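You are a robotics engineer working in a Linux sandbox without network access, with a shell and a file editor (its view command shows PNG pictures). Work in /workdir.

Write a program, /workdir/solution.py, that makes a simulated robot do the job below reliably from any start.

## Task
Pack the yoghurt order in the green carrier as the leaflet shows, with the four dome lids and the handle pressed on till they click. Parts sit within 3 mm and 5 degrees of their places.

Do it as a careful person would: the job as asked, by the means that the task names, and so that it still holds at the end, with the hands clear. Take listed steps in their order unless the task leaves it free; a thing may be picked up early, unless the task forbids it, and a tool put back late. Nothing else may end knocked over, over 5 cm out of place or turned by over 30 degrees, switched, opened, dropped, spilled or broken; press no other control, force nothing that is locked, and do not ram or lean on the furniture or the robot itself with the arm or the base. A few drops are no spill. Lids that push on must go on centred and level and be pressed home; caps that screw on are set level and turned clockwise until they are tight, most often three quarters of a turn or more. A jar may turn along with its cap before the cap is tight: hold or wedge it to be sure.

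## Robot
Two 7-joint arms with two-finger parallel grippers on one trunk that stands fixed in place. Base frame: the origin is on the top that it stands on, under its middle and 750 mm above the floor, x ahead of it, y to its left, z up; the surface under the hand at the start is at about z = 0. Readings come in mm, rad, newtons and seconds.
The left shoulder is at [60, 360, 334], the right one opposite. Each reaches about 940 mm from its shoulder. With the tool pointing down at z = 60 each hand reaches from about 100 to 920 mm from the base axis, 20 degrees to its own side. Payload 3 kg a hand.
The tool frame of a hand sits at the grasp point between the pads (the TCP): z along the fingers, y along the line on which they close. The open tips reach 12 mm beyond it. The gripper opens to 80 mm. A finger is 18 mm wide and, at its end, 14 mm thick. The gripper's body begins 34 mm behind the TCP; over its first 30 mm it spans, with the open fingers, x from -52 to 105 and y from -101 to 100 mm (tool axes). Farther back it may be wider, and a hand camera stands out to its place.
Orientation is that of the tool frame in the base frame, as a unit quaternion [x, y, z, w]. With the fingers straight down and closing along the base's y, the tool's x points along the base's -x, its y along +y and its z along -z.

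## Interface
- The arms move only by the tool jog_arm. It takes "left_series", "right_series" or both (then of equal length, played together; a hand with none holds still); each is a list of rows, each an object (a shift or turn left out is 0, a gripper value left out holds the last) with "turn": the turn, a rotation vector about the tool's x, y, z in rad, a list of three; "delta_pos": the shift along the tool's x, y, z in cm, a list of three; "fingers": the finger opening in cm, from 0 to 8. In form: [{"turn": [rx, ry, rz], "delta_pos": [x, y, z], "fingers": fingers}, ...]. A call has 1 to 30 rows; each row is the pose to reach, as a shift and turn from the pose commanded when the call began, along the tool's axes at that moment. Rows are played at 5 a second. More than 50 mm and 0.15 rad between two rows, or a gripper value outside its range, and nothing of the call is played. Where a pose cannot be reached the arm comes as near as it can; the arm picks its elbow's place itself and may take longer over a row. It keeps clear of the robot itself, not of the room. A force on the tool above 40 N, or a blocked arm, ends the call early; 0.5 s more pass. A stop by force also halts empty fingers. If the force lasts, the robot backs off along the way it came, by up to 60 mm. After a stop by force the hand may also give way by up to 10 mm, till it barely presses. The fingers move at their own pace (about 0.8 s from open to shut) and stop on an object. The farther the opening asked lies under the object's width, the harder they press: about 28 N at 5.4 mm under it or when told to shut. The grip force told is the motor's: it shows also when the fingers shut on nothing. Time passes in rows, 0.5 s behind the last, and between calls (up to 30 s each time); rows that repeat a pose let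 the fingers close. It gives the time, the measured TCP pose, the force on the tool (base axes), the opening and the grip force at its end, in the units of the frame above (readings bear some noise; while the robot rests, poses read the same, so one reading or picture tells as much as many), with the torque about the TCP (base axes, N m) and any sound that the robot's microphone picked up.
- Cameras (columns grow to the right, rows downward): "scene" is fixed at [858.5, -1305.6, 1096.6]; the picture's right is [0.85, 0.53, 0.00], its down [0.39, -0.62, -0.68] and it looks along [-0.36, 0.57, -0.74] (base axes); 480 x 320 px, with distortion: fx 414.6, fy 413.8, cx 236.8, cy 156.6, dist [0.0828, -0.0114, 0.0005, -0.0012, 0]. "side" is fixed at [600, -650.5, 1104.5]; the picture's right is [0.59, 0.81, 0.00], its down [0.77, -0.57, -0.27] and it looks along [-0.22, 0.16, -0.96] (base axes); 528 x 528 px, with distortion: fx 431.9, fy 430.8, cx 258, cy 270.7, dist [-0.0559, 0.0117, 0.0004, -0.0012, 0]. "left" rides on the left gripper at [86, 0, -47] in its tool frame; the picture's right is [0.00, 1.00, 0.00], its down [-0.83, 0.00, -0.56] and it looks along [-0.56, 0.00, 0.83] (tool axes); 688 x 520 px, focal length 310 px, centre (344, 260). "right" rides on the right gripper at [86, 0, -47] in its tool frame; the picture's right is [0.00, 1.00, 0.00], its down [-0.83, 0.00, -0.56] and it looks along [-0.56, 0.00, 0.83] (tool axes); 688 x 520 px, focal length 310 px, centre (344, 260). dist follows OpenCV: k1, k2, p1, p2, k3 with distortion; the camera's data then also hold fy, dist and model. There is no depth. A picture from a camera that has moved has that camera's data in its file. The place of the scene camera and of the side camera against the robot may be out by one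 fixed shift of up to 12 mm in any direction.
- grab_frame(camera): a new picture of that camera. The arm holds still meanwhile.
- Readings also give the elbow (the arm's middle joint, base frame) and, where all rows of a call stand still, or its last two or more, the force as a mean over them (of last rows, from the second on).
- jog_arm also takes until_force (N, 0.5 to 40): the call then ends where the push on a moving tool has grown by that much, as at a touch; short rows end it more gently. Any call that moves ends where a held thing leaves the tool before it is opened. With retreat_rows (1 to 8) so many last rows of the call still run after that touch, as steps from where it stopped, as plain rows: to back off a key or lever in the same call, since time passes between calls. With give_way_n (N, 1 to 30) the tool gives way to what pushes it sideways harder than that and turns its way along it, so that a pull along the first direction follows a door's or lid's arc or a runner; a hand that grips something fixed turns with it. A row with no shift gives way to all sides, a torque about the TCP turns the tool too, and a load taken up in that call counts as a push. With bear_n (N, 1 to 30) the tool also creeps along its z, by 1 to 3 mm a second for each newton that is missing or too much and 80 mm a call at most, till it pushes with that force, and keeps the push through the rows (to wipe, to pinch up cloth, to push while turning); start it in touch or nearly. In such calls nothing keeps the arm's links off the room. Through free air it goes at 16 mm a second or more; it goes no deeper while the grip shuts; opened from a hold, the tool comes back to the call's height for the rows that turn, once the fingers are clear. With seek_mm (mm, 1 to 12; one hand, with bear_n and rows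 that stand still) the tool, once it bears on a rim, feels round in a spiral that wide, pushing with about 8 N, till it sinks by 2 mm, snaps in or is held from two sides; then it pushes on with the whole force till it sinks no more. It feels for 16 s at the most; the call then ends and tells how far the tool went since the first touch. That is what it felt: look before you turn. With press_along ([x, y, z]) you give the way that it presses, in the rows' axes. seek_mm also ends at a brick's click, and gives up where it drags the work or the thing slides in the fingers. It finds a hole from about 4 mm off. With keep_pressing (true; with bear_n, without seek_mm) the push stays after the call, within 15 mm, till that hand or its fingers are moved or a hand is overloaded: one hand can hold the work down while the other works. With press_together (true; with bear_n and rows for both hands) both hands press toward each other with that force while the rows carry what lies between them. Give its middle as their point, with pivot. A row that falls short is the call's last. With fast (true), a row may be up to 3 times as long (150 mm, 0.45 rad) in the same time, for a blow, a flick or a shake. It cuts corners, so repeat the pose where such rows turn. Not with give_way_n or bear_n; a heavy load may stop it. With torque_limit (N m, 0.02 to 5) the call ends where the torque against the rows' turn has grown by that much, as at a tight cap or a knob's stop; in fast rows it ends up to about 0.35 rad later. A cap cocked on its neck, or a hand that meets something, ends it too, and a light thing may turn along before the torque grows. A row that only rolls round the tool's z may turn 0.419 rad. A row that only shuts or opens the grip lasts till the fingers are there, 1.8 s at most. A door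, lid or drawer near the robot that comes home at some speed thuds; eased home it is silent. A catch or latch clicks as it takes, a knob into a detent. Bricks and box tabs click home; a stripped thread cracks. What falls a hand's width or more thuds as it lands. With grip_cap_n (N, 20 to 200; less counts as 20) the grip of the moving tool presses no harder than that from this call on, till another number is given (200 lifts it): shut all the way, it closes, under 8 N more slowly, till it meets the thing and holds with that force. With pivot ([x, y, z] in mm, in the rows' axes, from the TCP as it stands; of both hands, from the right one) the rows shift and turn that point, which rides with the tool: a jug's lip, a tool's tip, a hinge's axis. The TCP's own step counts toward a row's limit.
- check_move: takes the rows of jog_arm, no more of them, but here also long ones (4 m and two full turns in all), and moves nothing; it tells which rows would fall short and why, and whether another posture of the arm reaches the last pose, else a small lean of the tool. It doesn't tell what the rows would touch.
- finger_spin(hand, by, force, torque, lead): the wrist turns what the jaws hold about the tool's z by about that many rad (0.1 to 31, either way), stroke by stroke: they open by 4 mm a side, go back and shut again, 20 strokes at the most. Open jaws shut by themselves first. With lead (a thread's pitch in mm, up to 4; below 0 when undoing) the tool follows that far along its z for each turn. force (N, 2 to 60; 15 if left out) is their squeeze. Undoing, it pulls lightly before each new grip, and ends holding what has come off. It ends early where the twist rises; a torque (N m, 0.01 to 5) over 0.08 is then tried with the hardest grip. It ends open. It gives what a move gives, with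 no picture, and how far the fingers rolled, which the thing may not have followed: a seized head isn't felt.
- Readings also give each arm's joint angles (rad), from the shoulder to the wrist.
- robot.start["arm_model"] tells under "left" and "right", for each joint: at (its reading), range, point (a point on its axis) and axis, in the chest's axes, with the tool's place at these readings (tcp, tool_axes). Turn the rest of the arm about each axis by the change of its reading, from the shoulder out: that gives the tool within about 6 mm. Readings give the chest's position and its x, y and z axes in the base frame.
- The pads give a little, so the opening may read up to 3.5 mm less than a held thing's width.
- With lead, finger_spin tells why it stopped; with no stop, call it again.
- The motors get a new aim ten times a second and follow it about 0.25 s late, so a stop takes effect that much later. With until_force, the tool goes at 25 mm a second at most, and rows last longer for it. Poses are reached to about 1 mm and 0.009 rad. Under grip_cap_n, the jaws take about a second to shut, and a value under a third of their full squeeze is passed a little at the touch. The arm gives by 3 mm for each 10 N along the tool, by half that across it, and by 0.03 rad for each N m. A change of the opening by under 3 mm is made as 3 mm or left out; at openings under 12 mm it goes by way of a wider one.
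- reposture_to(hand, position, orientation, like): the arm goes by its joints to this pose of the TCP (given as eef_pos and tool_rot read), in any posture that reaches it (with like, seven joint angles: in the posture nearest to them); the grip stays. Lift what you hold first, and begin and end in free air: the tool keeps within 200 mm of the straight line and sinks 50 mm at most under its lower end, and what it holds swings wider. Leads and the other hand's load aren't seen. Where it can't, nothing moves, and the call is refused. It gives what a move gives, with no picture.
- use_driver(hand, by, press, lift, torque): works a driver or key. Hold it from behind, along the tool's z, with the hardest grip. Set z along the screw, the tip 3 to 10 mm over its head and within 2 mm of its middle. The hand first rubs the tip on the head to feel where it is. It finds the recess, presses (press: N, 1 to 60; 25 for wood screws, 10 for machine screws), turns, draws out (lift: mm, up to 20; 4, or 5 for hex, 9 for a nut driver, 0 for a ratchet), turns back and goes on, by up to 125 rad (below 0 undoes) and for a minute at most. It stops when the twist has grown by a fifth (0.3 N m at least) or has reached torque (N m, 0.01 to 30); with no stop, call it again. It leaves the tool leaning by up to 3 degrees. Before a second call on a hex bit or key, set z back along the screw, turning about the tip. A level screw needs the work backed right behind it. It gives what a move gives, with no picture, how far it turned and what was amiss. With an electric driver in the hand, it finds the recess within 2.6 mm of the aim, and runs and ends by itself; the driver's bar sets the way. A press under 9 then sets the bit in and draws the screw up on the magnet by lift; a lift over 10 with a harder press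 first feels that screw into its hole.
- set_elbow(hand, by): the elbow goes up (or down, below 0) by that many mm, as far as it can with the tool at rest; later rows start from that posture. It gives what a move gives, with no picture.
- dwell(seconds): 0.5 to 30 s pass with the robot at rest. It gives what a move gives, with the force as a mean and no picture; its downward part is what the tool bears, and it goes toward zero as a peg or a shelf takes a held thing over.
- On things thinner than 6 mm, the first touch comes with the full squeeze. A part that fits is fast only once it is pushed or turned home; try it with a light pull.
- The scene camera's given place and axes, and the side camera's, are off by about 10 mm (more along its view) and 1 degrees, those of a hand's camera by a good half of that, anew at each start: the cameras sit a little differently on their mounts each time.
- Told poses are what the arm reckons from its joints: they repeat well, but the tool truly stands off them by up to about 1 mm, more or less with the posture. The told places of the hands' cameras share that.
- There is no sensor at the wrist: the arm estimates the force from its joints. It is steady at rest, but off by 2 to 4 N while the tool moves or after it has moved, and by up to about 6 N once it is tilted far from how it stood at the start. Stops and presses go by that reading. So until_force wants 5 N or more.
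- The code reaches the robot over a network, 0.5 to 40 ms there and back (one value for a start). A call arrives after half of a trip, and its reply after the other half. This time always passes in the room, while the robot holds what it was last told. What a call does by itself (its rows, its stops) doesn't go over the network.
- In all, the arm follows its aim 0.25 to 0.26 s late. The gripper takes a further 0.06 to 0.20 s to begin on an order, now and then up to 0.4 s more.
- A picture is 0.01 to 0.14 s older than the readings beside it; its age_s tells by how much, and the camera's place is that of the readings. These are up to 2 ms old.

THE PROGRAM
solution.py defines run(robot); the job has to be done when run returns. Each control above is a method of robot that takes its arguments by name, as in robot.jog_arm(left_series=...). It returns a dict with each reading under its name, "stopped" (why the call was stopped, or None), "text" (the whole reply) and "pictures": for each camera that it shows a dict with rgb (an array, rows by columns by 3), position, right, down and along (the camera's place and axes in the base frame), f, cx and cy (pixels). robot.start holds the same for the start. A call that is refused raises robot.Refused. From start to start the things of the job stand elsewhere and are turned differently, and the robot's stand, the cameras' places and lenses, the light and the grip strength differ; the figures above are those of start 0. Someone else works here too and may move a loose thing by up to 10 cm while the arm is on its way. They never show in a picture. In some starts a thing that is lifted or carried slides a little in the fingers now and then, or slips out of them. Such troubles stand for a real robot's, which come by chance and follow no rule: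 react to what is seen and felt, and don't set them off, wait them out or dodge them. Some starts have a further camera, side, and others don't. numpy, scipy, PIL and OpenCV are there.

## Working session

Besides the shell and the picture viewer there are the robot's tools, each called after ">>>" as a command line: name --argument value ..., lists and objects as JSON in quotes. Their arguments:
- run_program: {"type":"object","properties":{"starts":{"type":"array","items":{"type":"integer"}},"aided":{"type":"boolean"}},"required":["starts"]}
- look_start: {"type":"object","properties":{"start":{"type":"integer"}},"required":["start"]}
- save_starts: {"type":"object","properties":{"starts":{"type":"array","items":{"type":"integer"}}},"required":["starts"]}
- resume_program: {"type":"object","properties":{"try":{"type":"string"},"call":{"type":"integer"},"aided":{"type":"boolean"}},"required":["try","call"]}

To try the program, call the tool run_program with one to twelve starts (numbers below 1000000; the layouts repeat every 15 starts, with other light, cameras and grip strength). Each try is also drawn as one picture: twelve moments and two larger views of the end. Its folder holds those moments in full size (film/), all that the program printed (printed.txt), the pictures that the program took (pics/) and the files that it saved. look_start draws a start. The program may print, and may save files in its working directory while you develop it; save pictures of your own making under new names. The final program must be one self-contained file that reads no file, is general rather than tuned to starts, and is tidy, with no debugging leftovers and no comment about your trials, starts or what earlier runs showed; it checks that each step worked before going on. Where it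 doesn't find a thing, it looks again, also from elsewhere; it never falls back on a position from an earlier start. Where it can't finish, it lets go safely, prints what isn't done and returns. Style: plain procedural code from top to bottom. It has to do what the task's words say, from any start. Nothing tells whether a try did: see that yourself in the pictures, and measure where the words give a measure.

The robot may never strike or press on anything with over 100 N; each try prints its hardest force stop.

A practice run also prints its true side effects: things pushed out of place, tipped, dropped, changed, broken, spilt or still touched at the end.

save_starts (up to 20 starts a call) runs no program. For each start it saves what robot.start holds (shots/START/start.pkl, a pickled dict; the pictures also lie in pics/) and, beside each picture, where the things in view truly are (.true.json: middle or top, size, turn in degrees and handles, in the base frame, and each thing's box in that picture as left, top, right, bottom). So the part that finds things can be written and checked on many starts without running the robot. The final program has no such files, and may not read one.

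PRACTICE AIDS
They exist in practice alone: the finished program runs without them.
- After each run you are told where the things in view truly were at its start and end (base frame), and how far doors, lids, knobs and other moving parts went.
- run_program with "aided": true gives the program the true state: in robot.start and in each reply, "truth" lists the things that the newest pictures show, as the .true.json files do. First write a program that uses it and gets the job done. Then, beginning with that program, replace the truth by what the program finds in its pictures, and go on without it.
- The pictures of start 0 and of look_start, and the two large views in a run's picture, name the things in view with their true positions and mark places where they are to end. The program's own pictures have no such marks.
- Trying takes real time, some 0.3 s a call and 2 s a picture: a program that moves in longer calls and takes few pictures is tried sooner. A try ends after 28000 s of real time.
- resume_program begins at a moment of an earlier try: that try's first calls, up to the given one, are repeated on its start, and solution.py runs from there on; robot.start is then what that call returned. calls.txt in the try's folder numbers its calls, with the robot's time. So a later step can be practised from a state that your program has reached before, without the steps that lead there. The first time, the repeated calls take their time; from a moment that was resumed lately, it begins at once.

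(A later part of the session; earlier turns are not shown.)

View /workdir/pics/m.png

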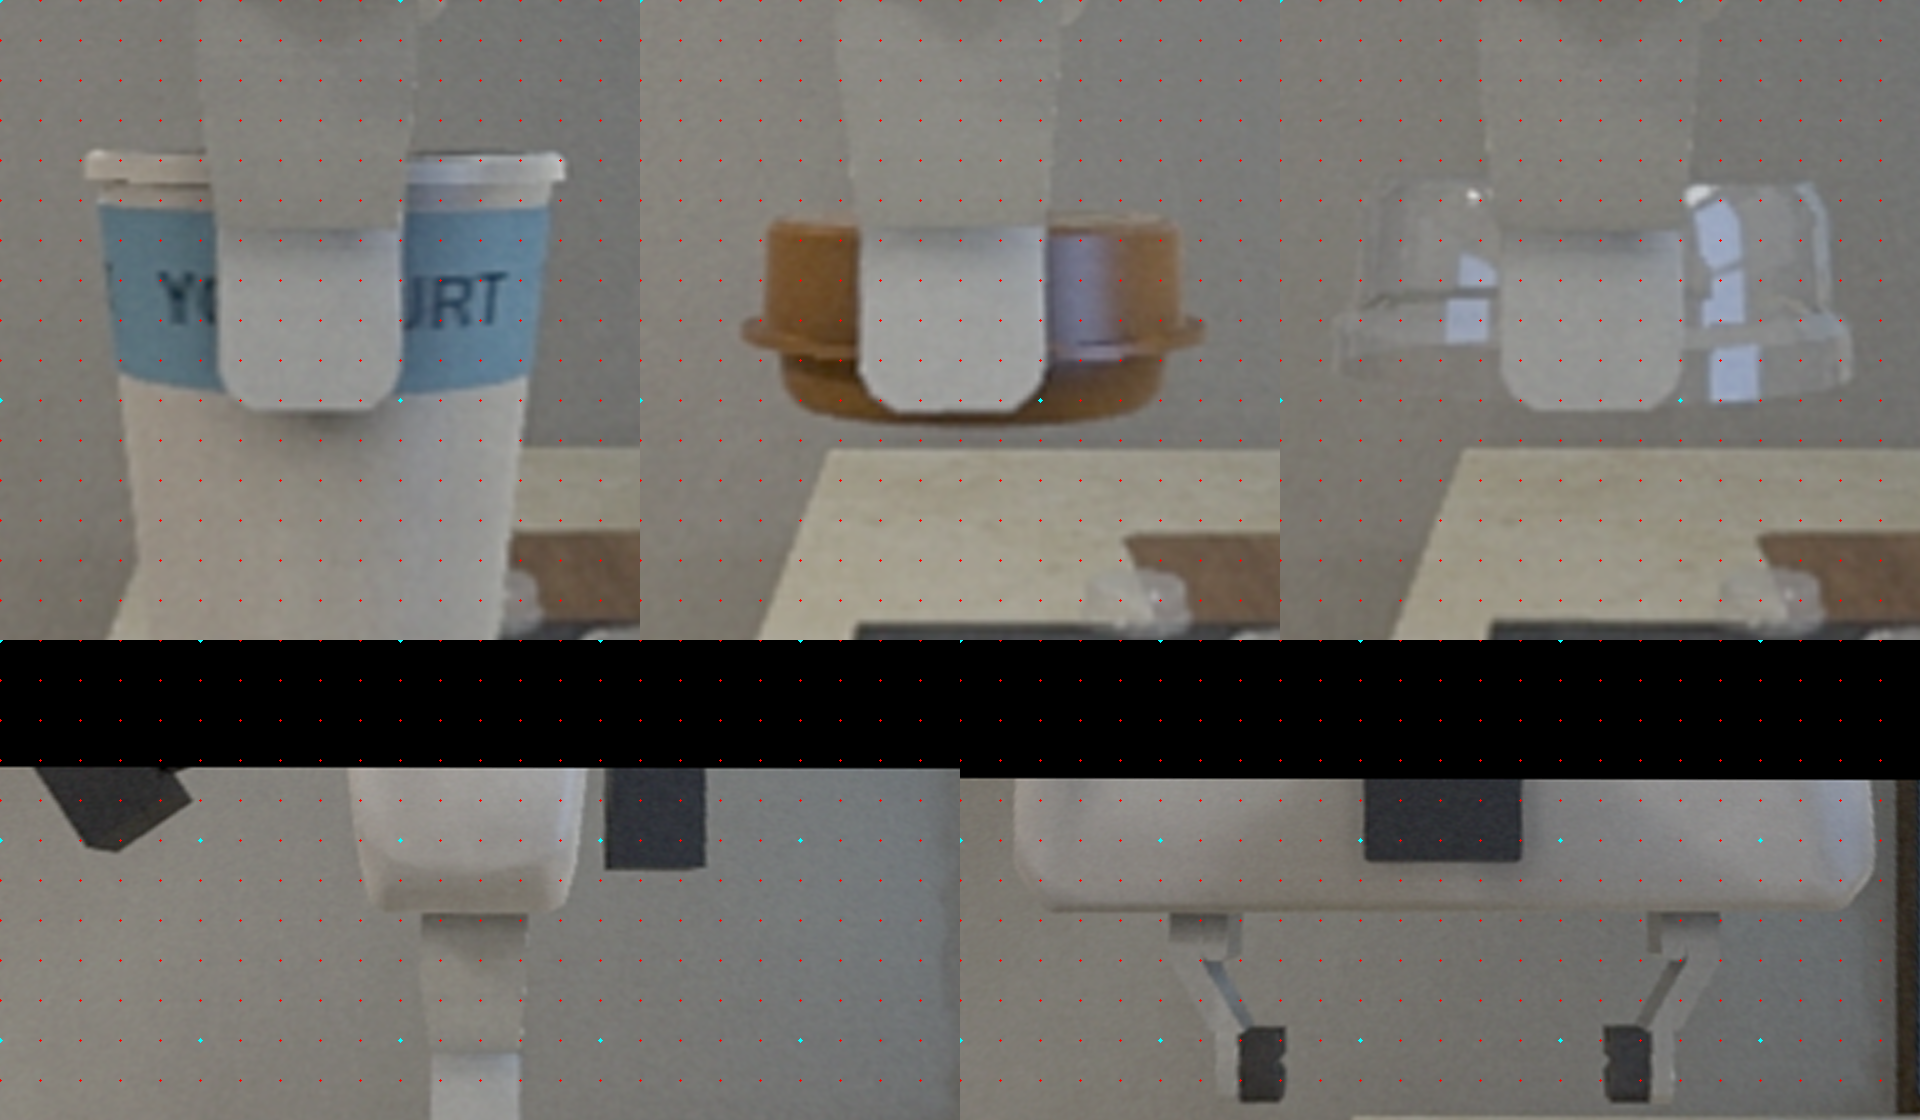

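```bash
cd /workdir; ls; ls dev runs; cat dev/ik0.py; cat dev/base0.py
```

```text
dev
pics
runs
shots
solution.py
start0
truth_all.txt
dev:
base0.py
cal0.pkl
cal0.py
cal1.pkl
cal1.py
e1.py
e2.py
e3.py
ik.py
ik0.py
kin.py
mont.py
pk.py
prof.py
rack.py
rect.py
side.py

runs:
002_start0
003_start0
004_start0
import numpy as np
SH=np.array([60.,-360,334])
LO=np.array([-2.86234,-1.72788,-2.86234,0.10472,-2.86234,-0.57596,-3.64774]);HI=np.array([2.86234,1.72788,2.86234,3.03687,2.86234,3.12414,2.07694])
def rz(a):
    c,s=np.cos(a),np.sin(a);R=np.zeros(np.shape(a)+(3,3));R[...,0,0]=c;R[...,1,1]=c;R[...,0,1]=-s;R[...,1,0]=s;R[...,2,2]=1;return R
def ry(a):
    c,s=np.cos(a),np.sin(a);R=np.zeros(np.shape(a)+(3,3));R[...,0,0]=c;R[...,2,2]=c;R[...,0,2]=s;R[...,2,0]=-s;R[...,1,1]=1;return R
def fk(q):
    q=np.asarray(q,float)
    R3=rz(q[...,0])@ry(q[...,1])@rz(q[...,2]);E=SH+R3@[82.5,0,316]
    R4=R3@ry(q[...,3]);W=E+R4@[-82.5,0,384]
    R6=R4@rz(q[...,4])@ry(q[...,5])
    return W+R6@[-88,0,207],R6@rz(q[...,6]),E,W
def ik(p,R,q7=np.linspace(-3.64,2.07,240)):
    R6=R@rz(-q7);W=p-R6@[-88,0,207];d=W-SH
    a,b=np.hypot(82.5,316),np.hypot(82.5,384)
    with np.errstate(invalid='ignore'):
        q4=np.pi+np.arctan2(82.5,316)+np.arctan2(82.5,384)-np.arccos((a*a+b*b-(d*d).sum(-1))/(2*a*b))
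        v=ry(-q4)@[82.5,0,316]+[-82.5,0,384]
        w=np.einsum('nij,ni->nj',R6,d)
        out=[]
        for sg in (1,-1):
            q6=np.arctan2(-w[:,0],w[:,2])+sg*np.arccos(v[:,2]/np.hypot(w[:,0],w[:,2]))
            q6=(q6+2)%(2*np.pi)-2
            R5=R6@ry(-q6);w5=np.einsum('nij,ni->nj',R5,d)
            q5=-np.arctan2(w5[:,1]/v[:,0],w5[:,0]/v[:,0])
            R3=R5@rz(-q5)@ry(-q4)
            for s2 in (1,-1):
                out.append(np.stack([np.arctan2(s2*R3[:,1,2],s2*R3[:,0,2]),s2*np.arccos(R3[:,2,2]),np.arctan2(s2*R3[:,2,1],-s2*R3[:,2,0]),q4,q5,q6,q7],-1))
    q=np.concatenate(out);m=np.minimum(q-LO,HI-q).min(-1)
    ok=m>0
    return q[ok],m[ok]
import numpy as np, pickle, time
from scipy.spatial.transform import Rotation as Rot
S={}
def upd(r):
    S['r']=r
    return r
def pose(h):
    r=S['r']
    return np.array(r[h+'_eef_pos'],float), Rot.from_quat(r[h+'_tool_rot']).as_matrix()
def down(yaw=0.,pitch=0.,roll=0.):
    # yaw about base z; pitch about tool y
    return Rot.from_euler('z',yaw,degrees=True).as_matrix()@np.diag([-1.,1,-1])@Rot.from_euler('y',pitch,degrees=True).as_matrix()@Rot.from_euler('x',roll,degrees=True).as_matrix()
def go(robot,h,p,R=None,f=None,step=45.,astep=0.14,hold=0,**kw):
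    p0,R0=pose(h)
    p=np.array(p,float)
    if R is None: R=R0
    rv=Rot.from_matrix(R0.T@R).as_rotvec()
    d=R0.T@(p-p0)
    n=max(1,int(np.ceil(max(np.linalg.norm(d)/step,np.linalg.norm(rv)/astep))))
    m=min(n,30-hold)
    rows=[]
    for i in list(range(1,m+1))+[m]*hold:
        row={'delta_pos':list(d*i/n/10),'turn':list(rv*i/n)}
        if f is not None: row['fingers']=f/10
        rows.append(row)
    r=upd(robot.jog_arm(**{h+'_series':rows},**kw))
    if m<n and not r['stopped']: return go(robot,h,p,R,f,step,astep,hold,**kw)
    p1,R1=pose(h)
    print('go',h,np.round(p,1),'err',np.round(p1-p,1),np.round(np.degrees(Rot.from_matrix(R1@R.T).as_rotvec()),2),'F',r[h+'_contact_force'],'gap',r[h+'_finger_gap'],r[h+'_finger_force'],'t',r['t'],r['stopped'],list(r.get('pictures',{})))
    return r
def snap(robot,cam,name):
    r=robot.grab_frame(camera=cam)
    pickle.dump({'pic':r['pictures'][cam],'truth':r.get('truth'),'r':{k:v for k,v in S['r'].items() if k not in('pictures',)}},open(name+'.pkl','wb'))
    return r['pictures'][cam]
def joints(h='right'): return np.array(S['r'][h+'_joint angles'])
def travel(robot,p,R,like=None):
    p=np.array(p,float)
    q,m=ik(p,R)
    if not len(q): print('NO IK',p); return None
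    E=fk(q)[2]
    cost=np.abs(q-(joints() if like is None else like)).sum(1)*0.2+np.maximum(0,0.3-m)*10+(660-E[:,2])/200+np.abs(q[:,2])*.3+np.abs(q[:,4])*.2
    qq=q[np.argmin(cost)]
    t=S['r']['t'];t0=time.time()
    try:
        r=upd(robot.reposture_to(hand='right',position=list(p),orientation=list(Rot.from_matrix(R).as_quat()),like=list(qq)))
    except robot.Refused as e:
        print('REFUSED',p,np.round(qq,2),e); return None
    p1,R1=pose('right')
    print('travel',np.round(p,1),'err',np.round(p1-p,1),np.round(np.degrees(Rot.from_matrix(R1@R.T).as_rotvec()),2),'q',np.round(qq,2),'dq',np.round(joints()-qq,2),'dt %.1f real %.1f'%(r['t']-t,time.time()-t0),r['stopped'],r['right_contact_force'])
    return r
def campose(target,dist,yaw,phi,row=260):
    """tool pose whose camera looks at target from dist"""
    R=down(yaw,phi)
    a=np.radians(34.2)+np.arctan((row-260)/310)
    return np.array(target,float)-R@(np.array([86,0,-47])+dist*np.array([-np.sin(a),0,np.cos(a)])),R
np.set_printoptions(precision=2,suppress=True,linewidth=200)
def say(r):
    t=r['text'].split('\n')
    extra=[l for l in t if not l.startswith(('t:','left_','right_','chest','right joints allow','left joints allow'))]
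    print('   pos',r['right_eef_pos'],'F',r['right_contact_force'],'T',r['right_wrist_torque'],'gap',r['right_finger_gap'],r['right_finger_force'],'stop',r['stopped'],extra,[k for k in r if not k.startswith(('left_','right_','chest')) and k not in('t','text','stopped','truth')])
def grip(robot,f,n=2,**kw):
    r=upd(robot.jog_arm(right_series=[{'fingers':f/10}]*n,**kw));say(r);return r
def truth(name):
    for t in S['r'].get('truth',[]):
        if name in t['name']: print('   ',t)
```

```bash
cd /workdir; cat dev/cal0.py; cat dev/cal1.py; cat dev/e3.py; cat dev/mont.py dev/pk.py
```

```text
import numpy as np, cv2, pickle, glob
from scipy.spatial.transform import Rotation as Rot
from scipy.optimize import least_squares
np.set_printoptions(precision=3,suppress=True,linewidth=200)
V=[pickle.load(open(f,'rb')) for f in sorted(glob.glob('runs/003_start0/v*.pkl'))]
for v in V:
    c=v['pic'];r=v['r']
    c['R']=np.array([c['right'],c['down'],c['along']]);u,s,w=np.linalg.svd(c['R']);c['R']=u@w
    Rt=Rot.from_quat(r['right_tool_rot']).as_matrix()
    c['mount']=Rt.T@(c['position']-r['right_eef_pos']),c['R']@Rt
    c['img']=cv2.GaussianBlur(c['rgb'].astype(np.float32),(0,0),0.7)
def proj(c,P,cal):
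    X=(P-c['position'])@c['R'].T-cal[:3]
    X=X@Rot.from_rotvec(cal[3:6]/300).as_matrix()
    r2=(X[:,:2]**2).sum(1,keepdims=True)/X[:,2:]**2
    return (c['f']+cal[6])*X[:,:2]/X[:,2:]*(1+cal[7]*.01*r2)+[c['cx']+cal[8],c['cy']+cal[9]]
def circ(x,y,z,r,n=40):
    a=np.arange(n)*2*np.pi/n
    return np.c_[x+r*np.cos(a),y+r*np.sin(a),z+0*a],np.c_[-np.sin(a),np.cos(a),0*a]
def seg(a,b,n):
    t=(np.arange(n)[:,None]+.5)/n;a=np.array(a,float);b=np.array(b,float)
    return a+t*(b-a),np.tile((b-a)/np.linalg.norm(b-a),(n,1))
def rect(x,y,z,a,b,na,nb,k=0):
    return [seg([x-a+k,y+s*b,z],[x+a-k,y+s*b,z],na) for s in(1,-1)]+[seg([x+s*a,y-b+k,z],[x+s*a,y+b-k,z],nb) for s in(1,-1)]
def carrier(g):
    x,y,yaw,z,a,b,hx,hy,hr,ox,orr,sx,sy,sa,sb,ha,hb,sz=g
    L=rect(0,0,z,a,b,40,30,10)
    for i in(1,-1):
        L.append(circ(i*ox,0,z,orr,30))
        for j in(1,-1):
            L.append(circ(i*hx,j*hy,z,hr));L+=rect(i*sx,j*sy,z-sz,sa,sb,4,2,0.5)
    L+=rect(0,0,z-sz,ha,hb,12,2,.5)
    P=np.concatenate([l[0] for l in L]);T=np.concatenate([l[1] for l in L])
    R=Rot.from_euler('z',yaw,degrees=True).as_matrix()
    return P@R.T+[x,y,0],T@R.T
def finger_mask(uv): return ~((uv[:,1]>355)&(np.abs(uv[:,0]-344)>118))
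def match(c,P,T,cal,rng):
    uv=proj(c,P,cal);t=proj(c,P+T*.1,cal)-uv;t/=np.linalg.norm(t,axis=1)[:,None];n=np.c_[-t[:,1],t[:,0]]
    s=np.arange(-rng-1,rng+1.01,.25)
    xy=(uv[:,None]+s[None,:,None]*n[:,None]).astype(np.float32)
    pr=cv2.remap(c['img'],xy[...,0],xy[...,1],cv2.INTER_CUBIC)
    g=np.linalg.norm(pr[:,4:]-pr[:,:-4],axis=2);s=s[2:-2]
    k=np.argmax(g,1);ok=(g.max(1)>4)&(k>0)&(k<len(s)-1)&(uv>5).all(1)&(uv<[683,515]).all(1)&finger_mask(uv)
    return ok,uv+s[k][:,None]*n,n
def draw(c,P,cal,sc=2):
    im=cv2.resize(c['rgb'],None,fx=sc,fy=sc,interpolation=cv2.INTER_CUBIC)
    for u in proj(c,P,cal): 
        if np.abs(u).max()<5000: cv2.circle(im,(int(round(((u[0]+.5)*sc-.5)*16)),int(round(((u[1]+.5)*sc-.5)*16))),12,(255,0,0),-1,cv2.LINE_AA,4)
    return im
if __name__=='__main__':
    for v in V[:21:3]: print(v['pic']['mount'][0],v['pic']['mount'][1].ravel())
    g=np.array([363,-453,0,42,125,85,45,45,26,100,18,100,55,5.5,2,30,3,2.]);cal=np.zeros(10)
    cs=[v['pic'] for v in V[:11]]
    for it,rng in enumerate([14,10,8,6,4,3,2,2,1.5,1.5,1.5]):
        P,T=carrier(g);M=[match(c,P,T,cal,rng) for c in cs]
        def res(x):
            P,_=carrier(x[10:])
            w=np.r_[[.01]*6,[100 if it<7 else .01]*2,[100]*2,[.01]*3,[100 if it<3 else .01]*15]
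            return np.concatenate([((proj(c,P[ok],x[:10])-m[ok])*n[ok]).sum(1) for c,(ok,m,n) in zip(cs,M)]+[w*(x-np.r_[cal,g])])
        r=least_squares(res,np.r_[cal,g],loss='soft_l1',f_scale=max(.3,rng/6));cal,g=r.x[:10],r.x[10:]
        print(rng,np.median(np.abs(r.fun)),cal,g)
    pickle.dump((cal,g),open('dev/cal0.pkl','wb'))
    P,T=carrier(g)
    cv2.imwrite('pics/m.png',np.hstack([draw(cs[i],P,cal,3)[:,600:1500] for i in (0,9)])[...,::-1])
    for c in cs:
        ok,m,n=match(c,P,T,cal,1.5)
        r=least_squares(lambda x:((proj(c,carrier(np.r_[x,g[4:]])[0][ok],cal)-m[ok])*n[ok]).sum(1),g[:4],loss='soft_l1',f_scale=.3);print(r.x-g[:4],np.median(np.abs(r.fun)))
import sys; sys.path.insert(0,'dev')
from cal0 import *
def carrier(g):
    x,y,yaw,z,a,b,hx,hy,hr,ox,orr,sx,sy,sa,sb,ha,hb,sz,hz,oz,gz=g
    L=rect(0,0,z,a,b,40,30,10)
    for i in(1,-1):
        L.append(circ(i*ox,0,z-oz,orr,30))
        for j in(1,-1):
            L.append(circ(i*hx,j*hy,z-hz,hr));L+=rect(i*sx,j*sy,z-sz,sa,sb,4,2,0.5)
    L+=rect(0,0,z-gz,ha,hb,12,2,.5)
    P=np.concatenate([l[0] for l in L]);T=np.concatenate([l[1] for l in L])
    R=Rot.from_euler('z',yaw,degrees=True).as_matrix()
    return P@R.T+[x,y,0],T@R.T
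def tile(c,P,cal,ctr,half,sc):
    u=proj(c,np.array([ctr],float),cal)[0]
    M=np.array([[sc,0,half*sc-u[0]*sc],[0,sc,half*sc-u[1]*sc]])
    rgb=np.clip(255*(c['rgb']/255.)**0.7,0,255).astype('uint8')
    im=cv2.warpAffine(rgb,M,(2*half*sc,2*half*sc),flags=cv2.INTER_CUBIC)
    for w in proj(c,P,cal):
        w=M@np.r_[w,1]
        if np.abs(w).max()<5000: cv2.circle(im,(int(round(w[0]*16)),int(round(w[1]*16))),14,(255,0,0),-1,cv2.LINE_AA,4)
    return im
if __name__=='__main__':
    cal,_=pickle.load(open('dev/cal0.pkl','rb'));cal[6:]=0
    g=np.array([363.3,-452.7,-.3,42,125,85,45,45,25,101,17.6,101,55,5.4,1.6,30.4,2.3,2,2,2,2])
    cs=[v['pic'] for v in V[:11]]
    for it,rng in enumerate([2,2,1.5,1.5,1.5,1.5]):
        P,T=carrier(g);M=[match(c,P,T,cal,rng) for c in cs]
        def res(x):
            P,_=carrier(x[10:])
            w=np.r_[[.01]*6,[100]*2,[100 if it<4 else 0.01]*2,[.01]*21]
            return np.concatenate([((proj(c,P[ok],x[:10])-m[ok])*n[ok]).sum(1) for c,(ok,m,n) in zip(cs,M)]+[w*(x-np.r_[cal,g])])
        r=least_squares(res,np.r_[cal,g],loss='soft_l1',f_scale=max(.3,rng/6));cal,g=r.x[:10],r.x[10:]
        print(rng,np.median(np.abs(r.fun)),cal,g)
        if it==3: pickle.dump((cal,g),open('dev/cal1.pkl','wb'))
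    cal,g=pickle.load(open('dev/cal1.pkl','rb'))
    for c in cs:
        ok,m,n=match(c,P,T,cal,1.5)
        r=least_squares(lambda x:((proj(c,carrier(np.r_[x,g[4:]])[0][ok],cal)-m[ok])*n[ok]).sum(1),g[:4],loss='soft_l1',f_scale=.3);print(r.x-g[:4],np.median(np.abs(r.fun)))
    def rings(x,y,L): return np.concatenate([circ(x,y,8+z,r,36)[0] for r,z in L])
    pot=[(29,60),(26,60),(29,57),(21,0),(26,48),(24,30)];tub=[(25,22),(28.5,6),(28.5,4),(24,0)];hon=[(16,45),(16,37),(17,36),(17,0)];lid=[(31.5,0),(31.5,6),(28,23)]
    Ts=[tile(V[i]['pic'],rings(x,y,L),cal,[x,y,z],h,s) for i,x,y,z,L,h,s in [(11,404,-824,45,pot,90,3),(5,251,-619,45,pot,90,3),(15,421,-271,20,tub,90,3),(17,421,-271,20,tub,90,3),(17,549,-423,20,tub,90,3),(17,524,-351,30,hon,90,3),(9,524,-351,30,hon,90,3),(13,483,-590,20,lid,90,3),(14,483,-590,20,lid,90,3)]]
    cv2.imwrite('pics/m.png',np.vstack([np.hstack(Ts[i:i+3]) for i in(0,3,6)])[...,::-1])
def run(robot):
    upd(robot.start)
    h='right'
    go(robot,'left',[500,150,300]);go(robot,'left',[500,20,200],down(90,90))
    R=down(178,0)
    def show(nm,R=R):
        travel(robot,[500,-150,270],R);snap(robot,'left',nm+'L');snap(robot,'right',nm+'R')
    def pick(x,y,z,op,R=R,cap=20):
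        travel(robot,[x,y,200],R);go(robot,h,[x,y,z+40],R,f=op);go(robot,h,[x,y,z],R,step=15)
        grip(robot,0,grip_cap_n=cap);go(robot,h,[x,y,200],R);say(S['r'])
    def place(x,y,z0,z1,op,R=R,F=6):
        travel(robot,[x,y,200],R);go(robot,h,[x,y,z0],R);go(robot,h,[x,y,z0],R);say(S['r'])
        say(go(robot,h,[x,y,z1],R,step=3,until_force=F))
        say(upd(robot.dwell(seconds=.5)))
        if op:
            grip(robot,op);go(robot,h,[x,y,200],R)
    travel(robot,[500,-250,250],R);snap(robot,'left','handL0')
    travel(robot,[500,-220,250],down(90,0));snap(robot,'left','handL1')
    pick(404.2,-823.8,56,80);show('pot');place(408.5,-408,100,50,75)
    pick(524.1,-350.4,45,50);show('honey');place(464.2,-453.3,85,40,48)
    pick(421.4,-270.8,25,75);show('tub');place(408.5,-408,100,70,65)
    pick(455.5,-598,22,80);show('lid');place(408.5,-408,115,70,0,F=8)
    for F in (10,15,20,30):
        p,_=pose(h);say(go(robot,h,p-[0,0,10],R,step=1,until_force=F))
    grip(robot,75);go(robot,h,[408,-408,200],R)
    travel(robot,[480,-400,160],R);snap(robot,'right','stack0')
    travel(robot,[450,-280,130],down(-120,-15));snap(robot,'right','stack1')
    go(robot,h,[450,-280,220])
    pick(320,-184.6,94,32,down(178,-5));show('spoon',down(178,-5));show('spoon2',down(90,-5));place(464,-508.2,130,90,32,down(178,-5))
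    pick(260,-209.6,140,30,down(90,0));
    travel(robot,[500,-220,300],down(178,0));snap(robot,'left','handleL0');snap(robot,'right','handleR')
    travel(robot,[500,-220,300],down(90,0));snap(robot,'left','handleL1')
    R=down(89.7,0)
    travel(robot,[363.3,-452.7,200],R);say(go(robot,h,[363.3,-452.7,135],R,step=3,until_force=6))
    for F in (10,15,20,30):
        p,_=pose(h);say(go(robot,h,p-[0,0,10],R,step=1,until_force=F))
    grip(robot,30);go(robot,h,[363.3,-452.7,220],R)
    travel(robot,[480,-400,220],down(178,0));snap(robot,'right','end')
import sys
from PIL import Image, ImageDraw
out=sys.argv[1]; cols=int(sys.argv[2]); sc=float(sys.argv[3]); fs=sys.argv[4:]
ims=[Image.open(f).convert('RGB') for f in fs]
w=int(max(i.width for i in ims)*sc); h=int(max(i.height for i in ims)*sc)
W=Image.new('RGB',(w*cols,h*((len(ims)+cols-1)//cols)))
for k,(im,f) in enumerate(zip(ims,fs)):
    im=im.resize((int(im.width*sc),int(im.height*sc)),Image.LANCZOS)
    ImageDraw.Draw(im).text((3,3),f.split('/')[-1],fill=(255,255,0))
    W.paste(im,(w*(k%cols),h*(k//cols)))
W.save(out)
import sys,pickle
from PIL import Image
for f in sys.argv[1:]: Image.fromarray(pickle.load(open(f,'rb'))['pic']['rgb']).save(f[:-4]+'.png')
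```

```bash
cd /workdir; cat truth_all.txt | head -150
```

```text
==  0 [559.5, -32.0, 321.0] [353.2, -507.8, 353.1] [-0.001, 1.0, 0.0, 0.0] [('scene', 414.6), ('right', 309.6), ('left', 309.6), ('side', 431.9)] [-0.0, -0.0, 333.9]
   berry tub [549, -423, 19] 169.0 0 [8.0, 30.0] 
   berry tub [528, -175, 19] -81.0 0 [8.0, 30.0] 
   birch spoon [320, -285, 62] 90.0 0 [12.0, 112.0] 
   birch spoon [320, -235, 62] 90.0 0 [12.0, 112.0] 
   birch spoon [320, -185, 62] 90.0 0 [12.0, 112.0] 
   birch spoon [320, -135, 62] 90.0 0 [12.0, 112.0] 
   dome lid [570, -689, 19] 67.0 14 [-2.0, 40.0] 
   granola tub [582, -78, 16] 133.0 13 [-4.0, 35.0] 
   granola tub [421, -271, 19] -105.0 0 [8.0, 30.0] 
   honey portion [454, -119, 31] -180.0 0 [8.0, 53.0] 
   honey portion [524, -351, 31] -13.0 0 [8.0, 53.0] 
   pot carrier [363, -453, 25] 180.0 0 [8.0, 42.0] 
   yoghurt pot [239, -776, 38] -170.0 0 [8.0, 68.0] 
   yoghurt pot [251, -619, 38] -94.0 0 [8.0, 68.0] 
   yoghurt pot [361, -673, 38] 96.0 0 [8.0, 68.0] 
   yoghurt pot [404, -824, 38] -175.0 0 [8.0, 68.0] 
==  1 [554.3, -80.7, 297.2] [433.3, -513.3, 333.7] [0.0, 1.0, -0.001, 0.0] [('scene', 325.3), ('right', 309.6), ('left', 309.6), ('side', 621.6)] [0.0, 0.1, 333.9]
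   berry tub [378, -301, 19] -59.0 0 [8.0, 30.0] 
   berry tub [367, -134, 19] -80.0 0 [8.0, 30.0] 
   birch spoon [296, -299, 62] 94.0 0 [12.0, 112.0] 
   birch spoon [292, -249, 62] 94.0 0 [12.0, 112.0] 
   birch spoon [289, -199, 62] 94.0 0 [12.0, 112.0] 
   birch spoon [285, -149, 62] 94.0 0 [12.0, 112.0] 
   dome lid [566, -503, 18] 105.0 12 [-1.0, 37.0] 
   granola tub [537, -374, 19] -107.0 0 [8.0, 30.0] 
   granola tub [373, -57, 16] -172.0 13 [-2.0, 33.0] 
   honey portion [403, -213, 31] 135.0 0 [8.0, 53.0] 
   honey portion [499, -96, 31] 88.0 0 [8.0, 53.0] 
   pot carrier [361, -510, 25] 94.0 0 [8.0, 42.0] 
   yoghurt pot [132, -495, 30] -123.0 0 [0.0, 60.0] 
   yoghurt pot [243, -794, 38] 176.0 0 [8.0, 68.0] 
   yoghurt pot [380, -709, 38] 94.0 0 [8.0, 68.0] 
   yoghurt pot [386, -804, 38] 94.0 0 [8.0, 68.0] 
==  2 [564.2, -96.4, 259.3] [375.2, -481.3, 322.7] [0.0, 1.0, 0.0, 0.0] [('scene', 308.6), ('right', 309.6), ('left', 309.6), ('side', 377.3)] [-0.1, 0.0, 334.2]
   berry tub [504, -236, 19] 112.0 0 [8.0, 30.0] 
   berry tub [355, -94, 19] -119.0 0 [8.0, 30.0] 
   birch spoon [266, -212, 62] 93.0 0 [12.0, 112.0] 
   birch spoon [263, -162, 62] 93.0 0 [12.0, 112.0] 
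   birch spoon [261, -112, 62] 93.0 0 [12.0, 112.0] 
   birch spoon [258, -62, 62] 93.0 0 [12.0, 112.0] 
   dome lid [472, -617, 20] 93.0 0 [8.0, 31.0] 
   granola tub [343, -197, 19] 76.0 0 [8.0, 30.0] 
   granola tub [517, -28, 16] 166.0 13 [-3.0, 35.0] 
   honey portion [351, -1, 31] -79.0 0 [8.0, 53.0] 
   honey portion [429, -199, 31] 39.0 0 [8.0, 53.0] 
   pot carrier [363, -426, 25] 160.0 0 [8.0, 42.0] 
   yoghurt pot [145, -615, 25] -79.0 82 [-18.0, 69.0] 
   yoghurt pot [241, -811, 38] -28.0 0 [8.0, 68.0] 
   yoghurt pot [356, -637, 38] 111.0 0 [8.0, 68.0] 
   yoghurt pot [363, -735, 38] 173.0 0 [8.0, 68.0] 
==  3 [483.6, -41.7, 364.3] [326.1, -482.0, 356.7] [0.0, 1.0, 0.0, 0.001] [('scene', 421.4), ('right', 309.6), ('left', 309.6), ('side', 421.9)] [-0.1, -0.1, 334.0]
   berry tub [345, -253, 19] 37.0 0 [8.0, 30.0] 
   berry tub [523, -120, 17] 34.0 16 [-5.0, 38.0] 
   birch spoon [269, -232, 62] 90.0 0 [12.0, 112.0] 
   birch spoon [269, -182, 62] 90.0 0 [12.0, 112.0] 
   birch spoon [268, -132, 62] 90.0 0 [12.0, 112.0] 
   birch spoon [268, -82, 62] 90.0 0 [12.0, 112.0] 
   dome lid [525, -534, 18] -67.0 12 [-2.0, 37.0] 
   granola tub [508, -351, 19] 178.0 0 [8.0, 30.0] 
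   granola tub [332, 0, 16] 1.0 16 [-2.0, 35.0] 
   honey portion [341, -93, 31] -74.0 0 [8.0, 53.0] 
   honey portion [467, 22, 17] -178.0 90 [-2.0, 36.0] 
   pot carrier [316, -489, 25] 176.0 0 [8.0, 42.0] 
   yoghurt pot [230, -647, 38] 90.0 0 [8.0, 68.0] 
   yoghurt pot [196, -741, 38] 30.0 0 [8.0, 68.0] 
   yoghurt pot [309, -631, 38] -80.0 0 [8.0, 68.0] 
   yoghurt pot [359, -758, 38] -9.0 0 [8.0, 68.0] 
==  4 [529.8, -90.2, 357.5] [69.0, -780.0, 324.4] [0.0, 1.0, 0.0, 0.0] [('scene', 280.3), ('right', 309.6), ('left', 309.6), ('side', 516.1)] [-0.1, 0.0, 334.1]
   berry tub [480, -376, 19] 123.0 0 [8.0, 30.0] 
   berry tub [475, -245, 19] -21.0 0 [8.0, 30.0] 
   birch spoon [275, -246, 62] 90.0 0 [12.0, 112.0] 
   birch spoon [275, -196, 62] 90.0 0 [12.0, 112.0] 
   birch spoon [275, -146, 62] 90.0 0 [12.0, 112.0] 
   birch spoon [276, -96, 62] 90.0 0 [12.0, 112.0] 
   dome lid [524, -667, 18] 70.0 12 [-2.0, 38.0] 
   granola tub [482, -520, 19] -93.0 0 [8.0, 30.0] 
   granola tub [468, -52, 19] -143.0 0 [8.0, 30.0] 
   honey portion [350, -54, 31] 110.0 0 [8.0, 53.0] 
   honey portion [384, -288, 31] 113.0 0 [8.0, 53.0] 
   pot carrier [323, -461, 25] 90.0 0 [8.0, 42.0] 
   yoghurt pot [127, -837, 25] -81.0 82 [-19.0, 69.0] 
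   yoghurt pot [273, -910, 35] -176.0 19 [-4.0, 73.0] 
   yoghurt pot [361, -652, 38] 87.0 0 [8.0, 68.0] 
   yoghurt pot [354, -740, 38] -62.0 0 [8.0, 68.0] 
==  5 [556.5, -59.2, 324.8] [69.1, -779.7, 325.3] [-0.001, 1.0, 0.0, 0.0] [('scene', 280.2), ('right', 309.6), ('left', 309.6), ('side', 450.6)] [-0.1, -0.1, 334.1]
   berry tub [494, -245, 19] 170.0 0 [8.0, 30.0] 
   berry tub [520, -402, 19] -43.0 0 [8.0, 30.0] 
   birch spoon [320, -285, 62] 90.0 0 [12.0, 112.0] 
   birch spoon [320, -235, 62] 90.0 0 [12.0, 112.0] 
   birch spoon [320, -185, 62] 90.0 0 [12.0, 112.0] 
   birch spoon [320, -135, 62] 90.0 0 [12.0, 112.0] 
   dome lid [515, -657, 20] -62.0 0 [8.0, 31.0] 
   granola tub [420, -300, 19] 90.0 0 [8.0, 30.0] 
   granola tub [508, -56, 17] 148.0 17 [-5.0, 39.0] 
   honey portion [390, -69, 31] -67.0 0 [8.0, 53.0] 
   honey portion [501, -143, 31] 178.0 0 [8.0, 53.0] 
   pot carrier [370, -500, 25] 90.0 0 [8.0, 42.0] 
   yoghurt pot [233, -564, 38] -69.0 0 [8.0, 68.0] 
   yoghurt pot [288, -821, 38] 101.0 0 [8.0, 68.0] 
   yoghurt pot [534, -500, 38] 71.0 0 [8.0, 68.0] 
   yoghurt pot [376, -779, 38] 85.0 0 [8.0, 68.0] 
==  6 [559.0, -108.0, 306.5] [325.3, -450.0, 351.9] [-0.001, 1.0, 0.0, 0.0] [('scene', 280.3), ('right', 309.6), ('left', 309.6), ('side', 576.0)] [0.2, 0.0, 334.0]
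   berry tub [564, -308, 16] 120.0 16 [-5.0, 37.0] 
   berry tub [552, -53, 16] -72.0 14 [-4.0, 36.0] 
   birch spoon [308, -288, 62] 91.0 0 [12.0, 112.0] 
   birch spoon [307, -238, 62] 91.0 0 [12.0, 112.0] 
   birch spoon [307, -188, 62] 91.0 0 [12.0, 112.0] 
   birch spoon [307, -138, 62] 91.0 0 [12.0, 112.0] 
   dome lid [487, -638, 20] 99.0 0 [8.0, 31.0] 
   granola tub [564, -216, 16] -106.0 15 [-4.0, 36.0] 
   granola tub [385, -210, 19] -126.0 0 [8.0, 30.0] 
   honey portion [374, -78, 31] -172.0 0 [8.0, 53.0] 
   honey portion [467, -143, 31] 94.0 0 [8.0, 53.0] 
   pot carrier [447, -455, 25] -4.0 0 [8.0, 42.0] 
   yoghurt pot [273, -812, 38] -109.0 0 [8.0, 68.0] 
   yoghurt pot [255, -529, 38] -88.0 0 [8.0, 68.0] 
   yoghurt pot [373, -610, 38] -135.0 0 [8.0, 68.0] 
   yoghurt pot [377, -714, 38] -48.0 0 [8.0, 68.0] 
==  7 [554.3, -77.6, 353.4] [391.5, -457.6, 279.5] [0.0, 1.0, 0.0, 0.0] [('scene', 411.4), ('right', 309.6), ('left', 309.6), ('side', 548.3)] [-0.1, 0.1, 334.0]
   berry tub [524, -281, 19] -55.0 0 [8.0, 30.0] 
   berry tub [498, -413, 19] -103.0 0 [8.0, 30.0] 
   birch spoon [303, -240, 62] 92.0 0 [12.0, 112.0] 
   birch spoon [302, -190, 62] 92.0 0 [12.0, 112.0] 
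   birch spoon [300, -140, 62] 92.0 0 [12.0, 112.0] 
   birch spoon [299, -90, 62] 92.0 0 [12.0, 112.0] 
   dome lid [527, -634, 20] -167.0 0 [8.0, 31.0] 
   granola tub [421, -36, 19] 67.0 0 [8.0, 30.0] 
   granola tub [454, -129, 19] 89.0 0 [8.0, 30.0] 
   honey portion [585, -122, 17] 93.0 90 [-2.0, 36.0] 
   honey portion [512, -41, 31] -162.0 0 [8.0, 53.0] 
   pot carrier [360, -453, 25] 92.0 0 [8.0, 42.0] 
   yoghurt pot [231, -620, 38] -75.0 0 [8.0, 68.0] 
   yoghurt pot [317, -795, 38] -98.0 0 [8.0, 68.0] 
   yoghurt pot [359, -684, 38] -5.0 0 [8.0, 68.0] 
   yoghurt pot [509, -527, 38] -12.0 0 [8.0, 68.0] 
==  8 [552.2, -90.9, 339.6] [320.9, -425.3, 362.6] [0.0, 1.0, -0.001, 0.0] [('scene', 262.6), ('right', 309.6), ('left', 309.6), ('side', 401.8)] [0.0, 0.0, 333.9]
   berry tub [507, -395, 18] 138.0 22 [-7.0, 43.0] 
   berry tub [332, -54, 19] -142.0 0 [8.0, 30.0] 
   birch spoon [258, -237, 62] 90.0 0 [12.0, 112.0] 
   birch spoon [257, -187, 62] 90.0 0 [12.0, 112.0] 
   birch spoon [257, -137, 62] 90.0 0 [12.0, 112.0] 
   birch spoon [257, -87, 62] 90.0 0 [12.0, 112.0] 
   dome lid [443, -744, 20] 46.0 0 [8.0, 31.0] 
   granola tub [500, -165, 19] 173.0 0 [8.0, 30.0] 
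   granola tub [372, -272, 19] -114.0 0 [8.0, 30.0] 
   honey portion [467, -58, 31] 73.0 0 [8.0, 53.0] 
   honey portion [483, -317, 31] -159.0 0 [8.0, 53.0] 
   pot carrier [308, -452, 25] 90.0 0 [8.0, 42.0] 
   yoghurt pot [175, -676, 38] -43.0 0 [8.0, 68.0] 
```

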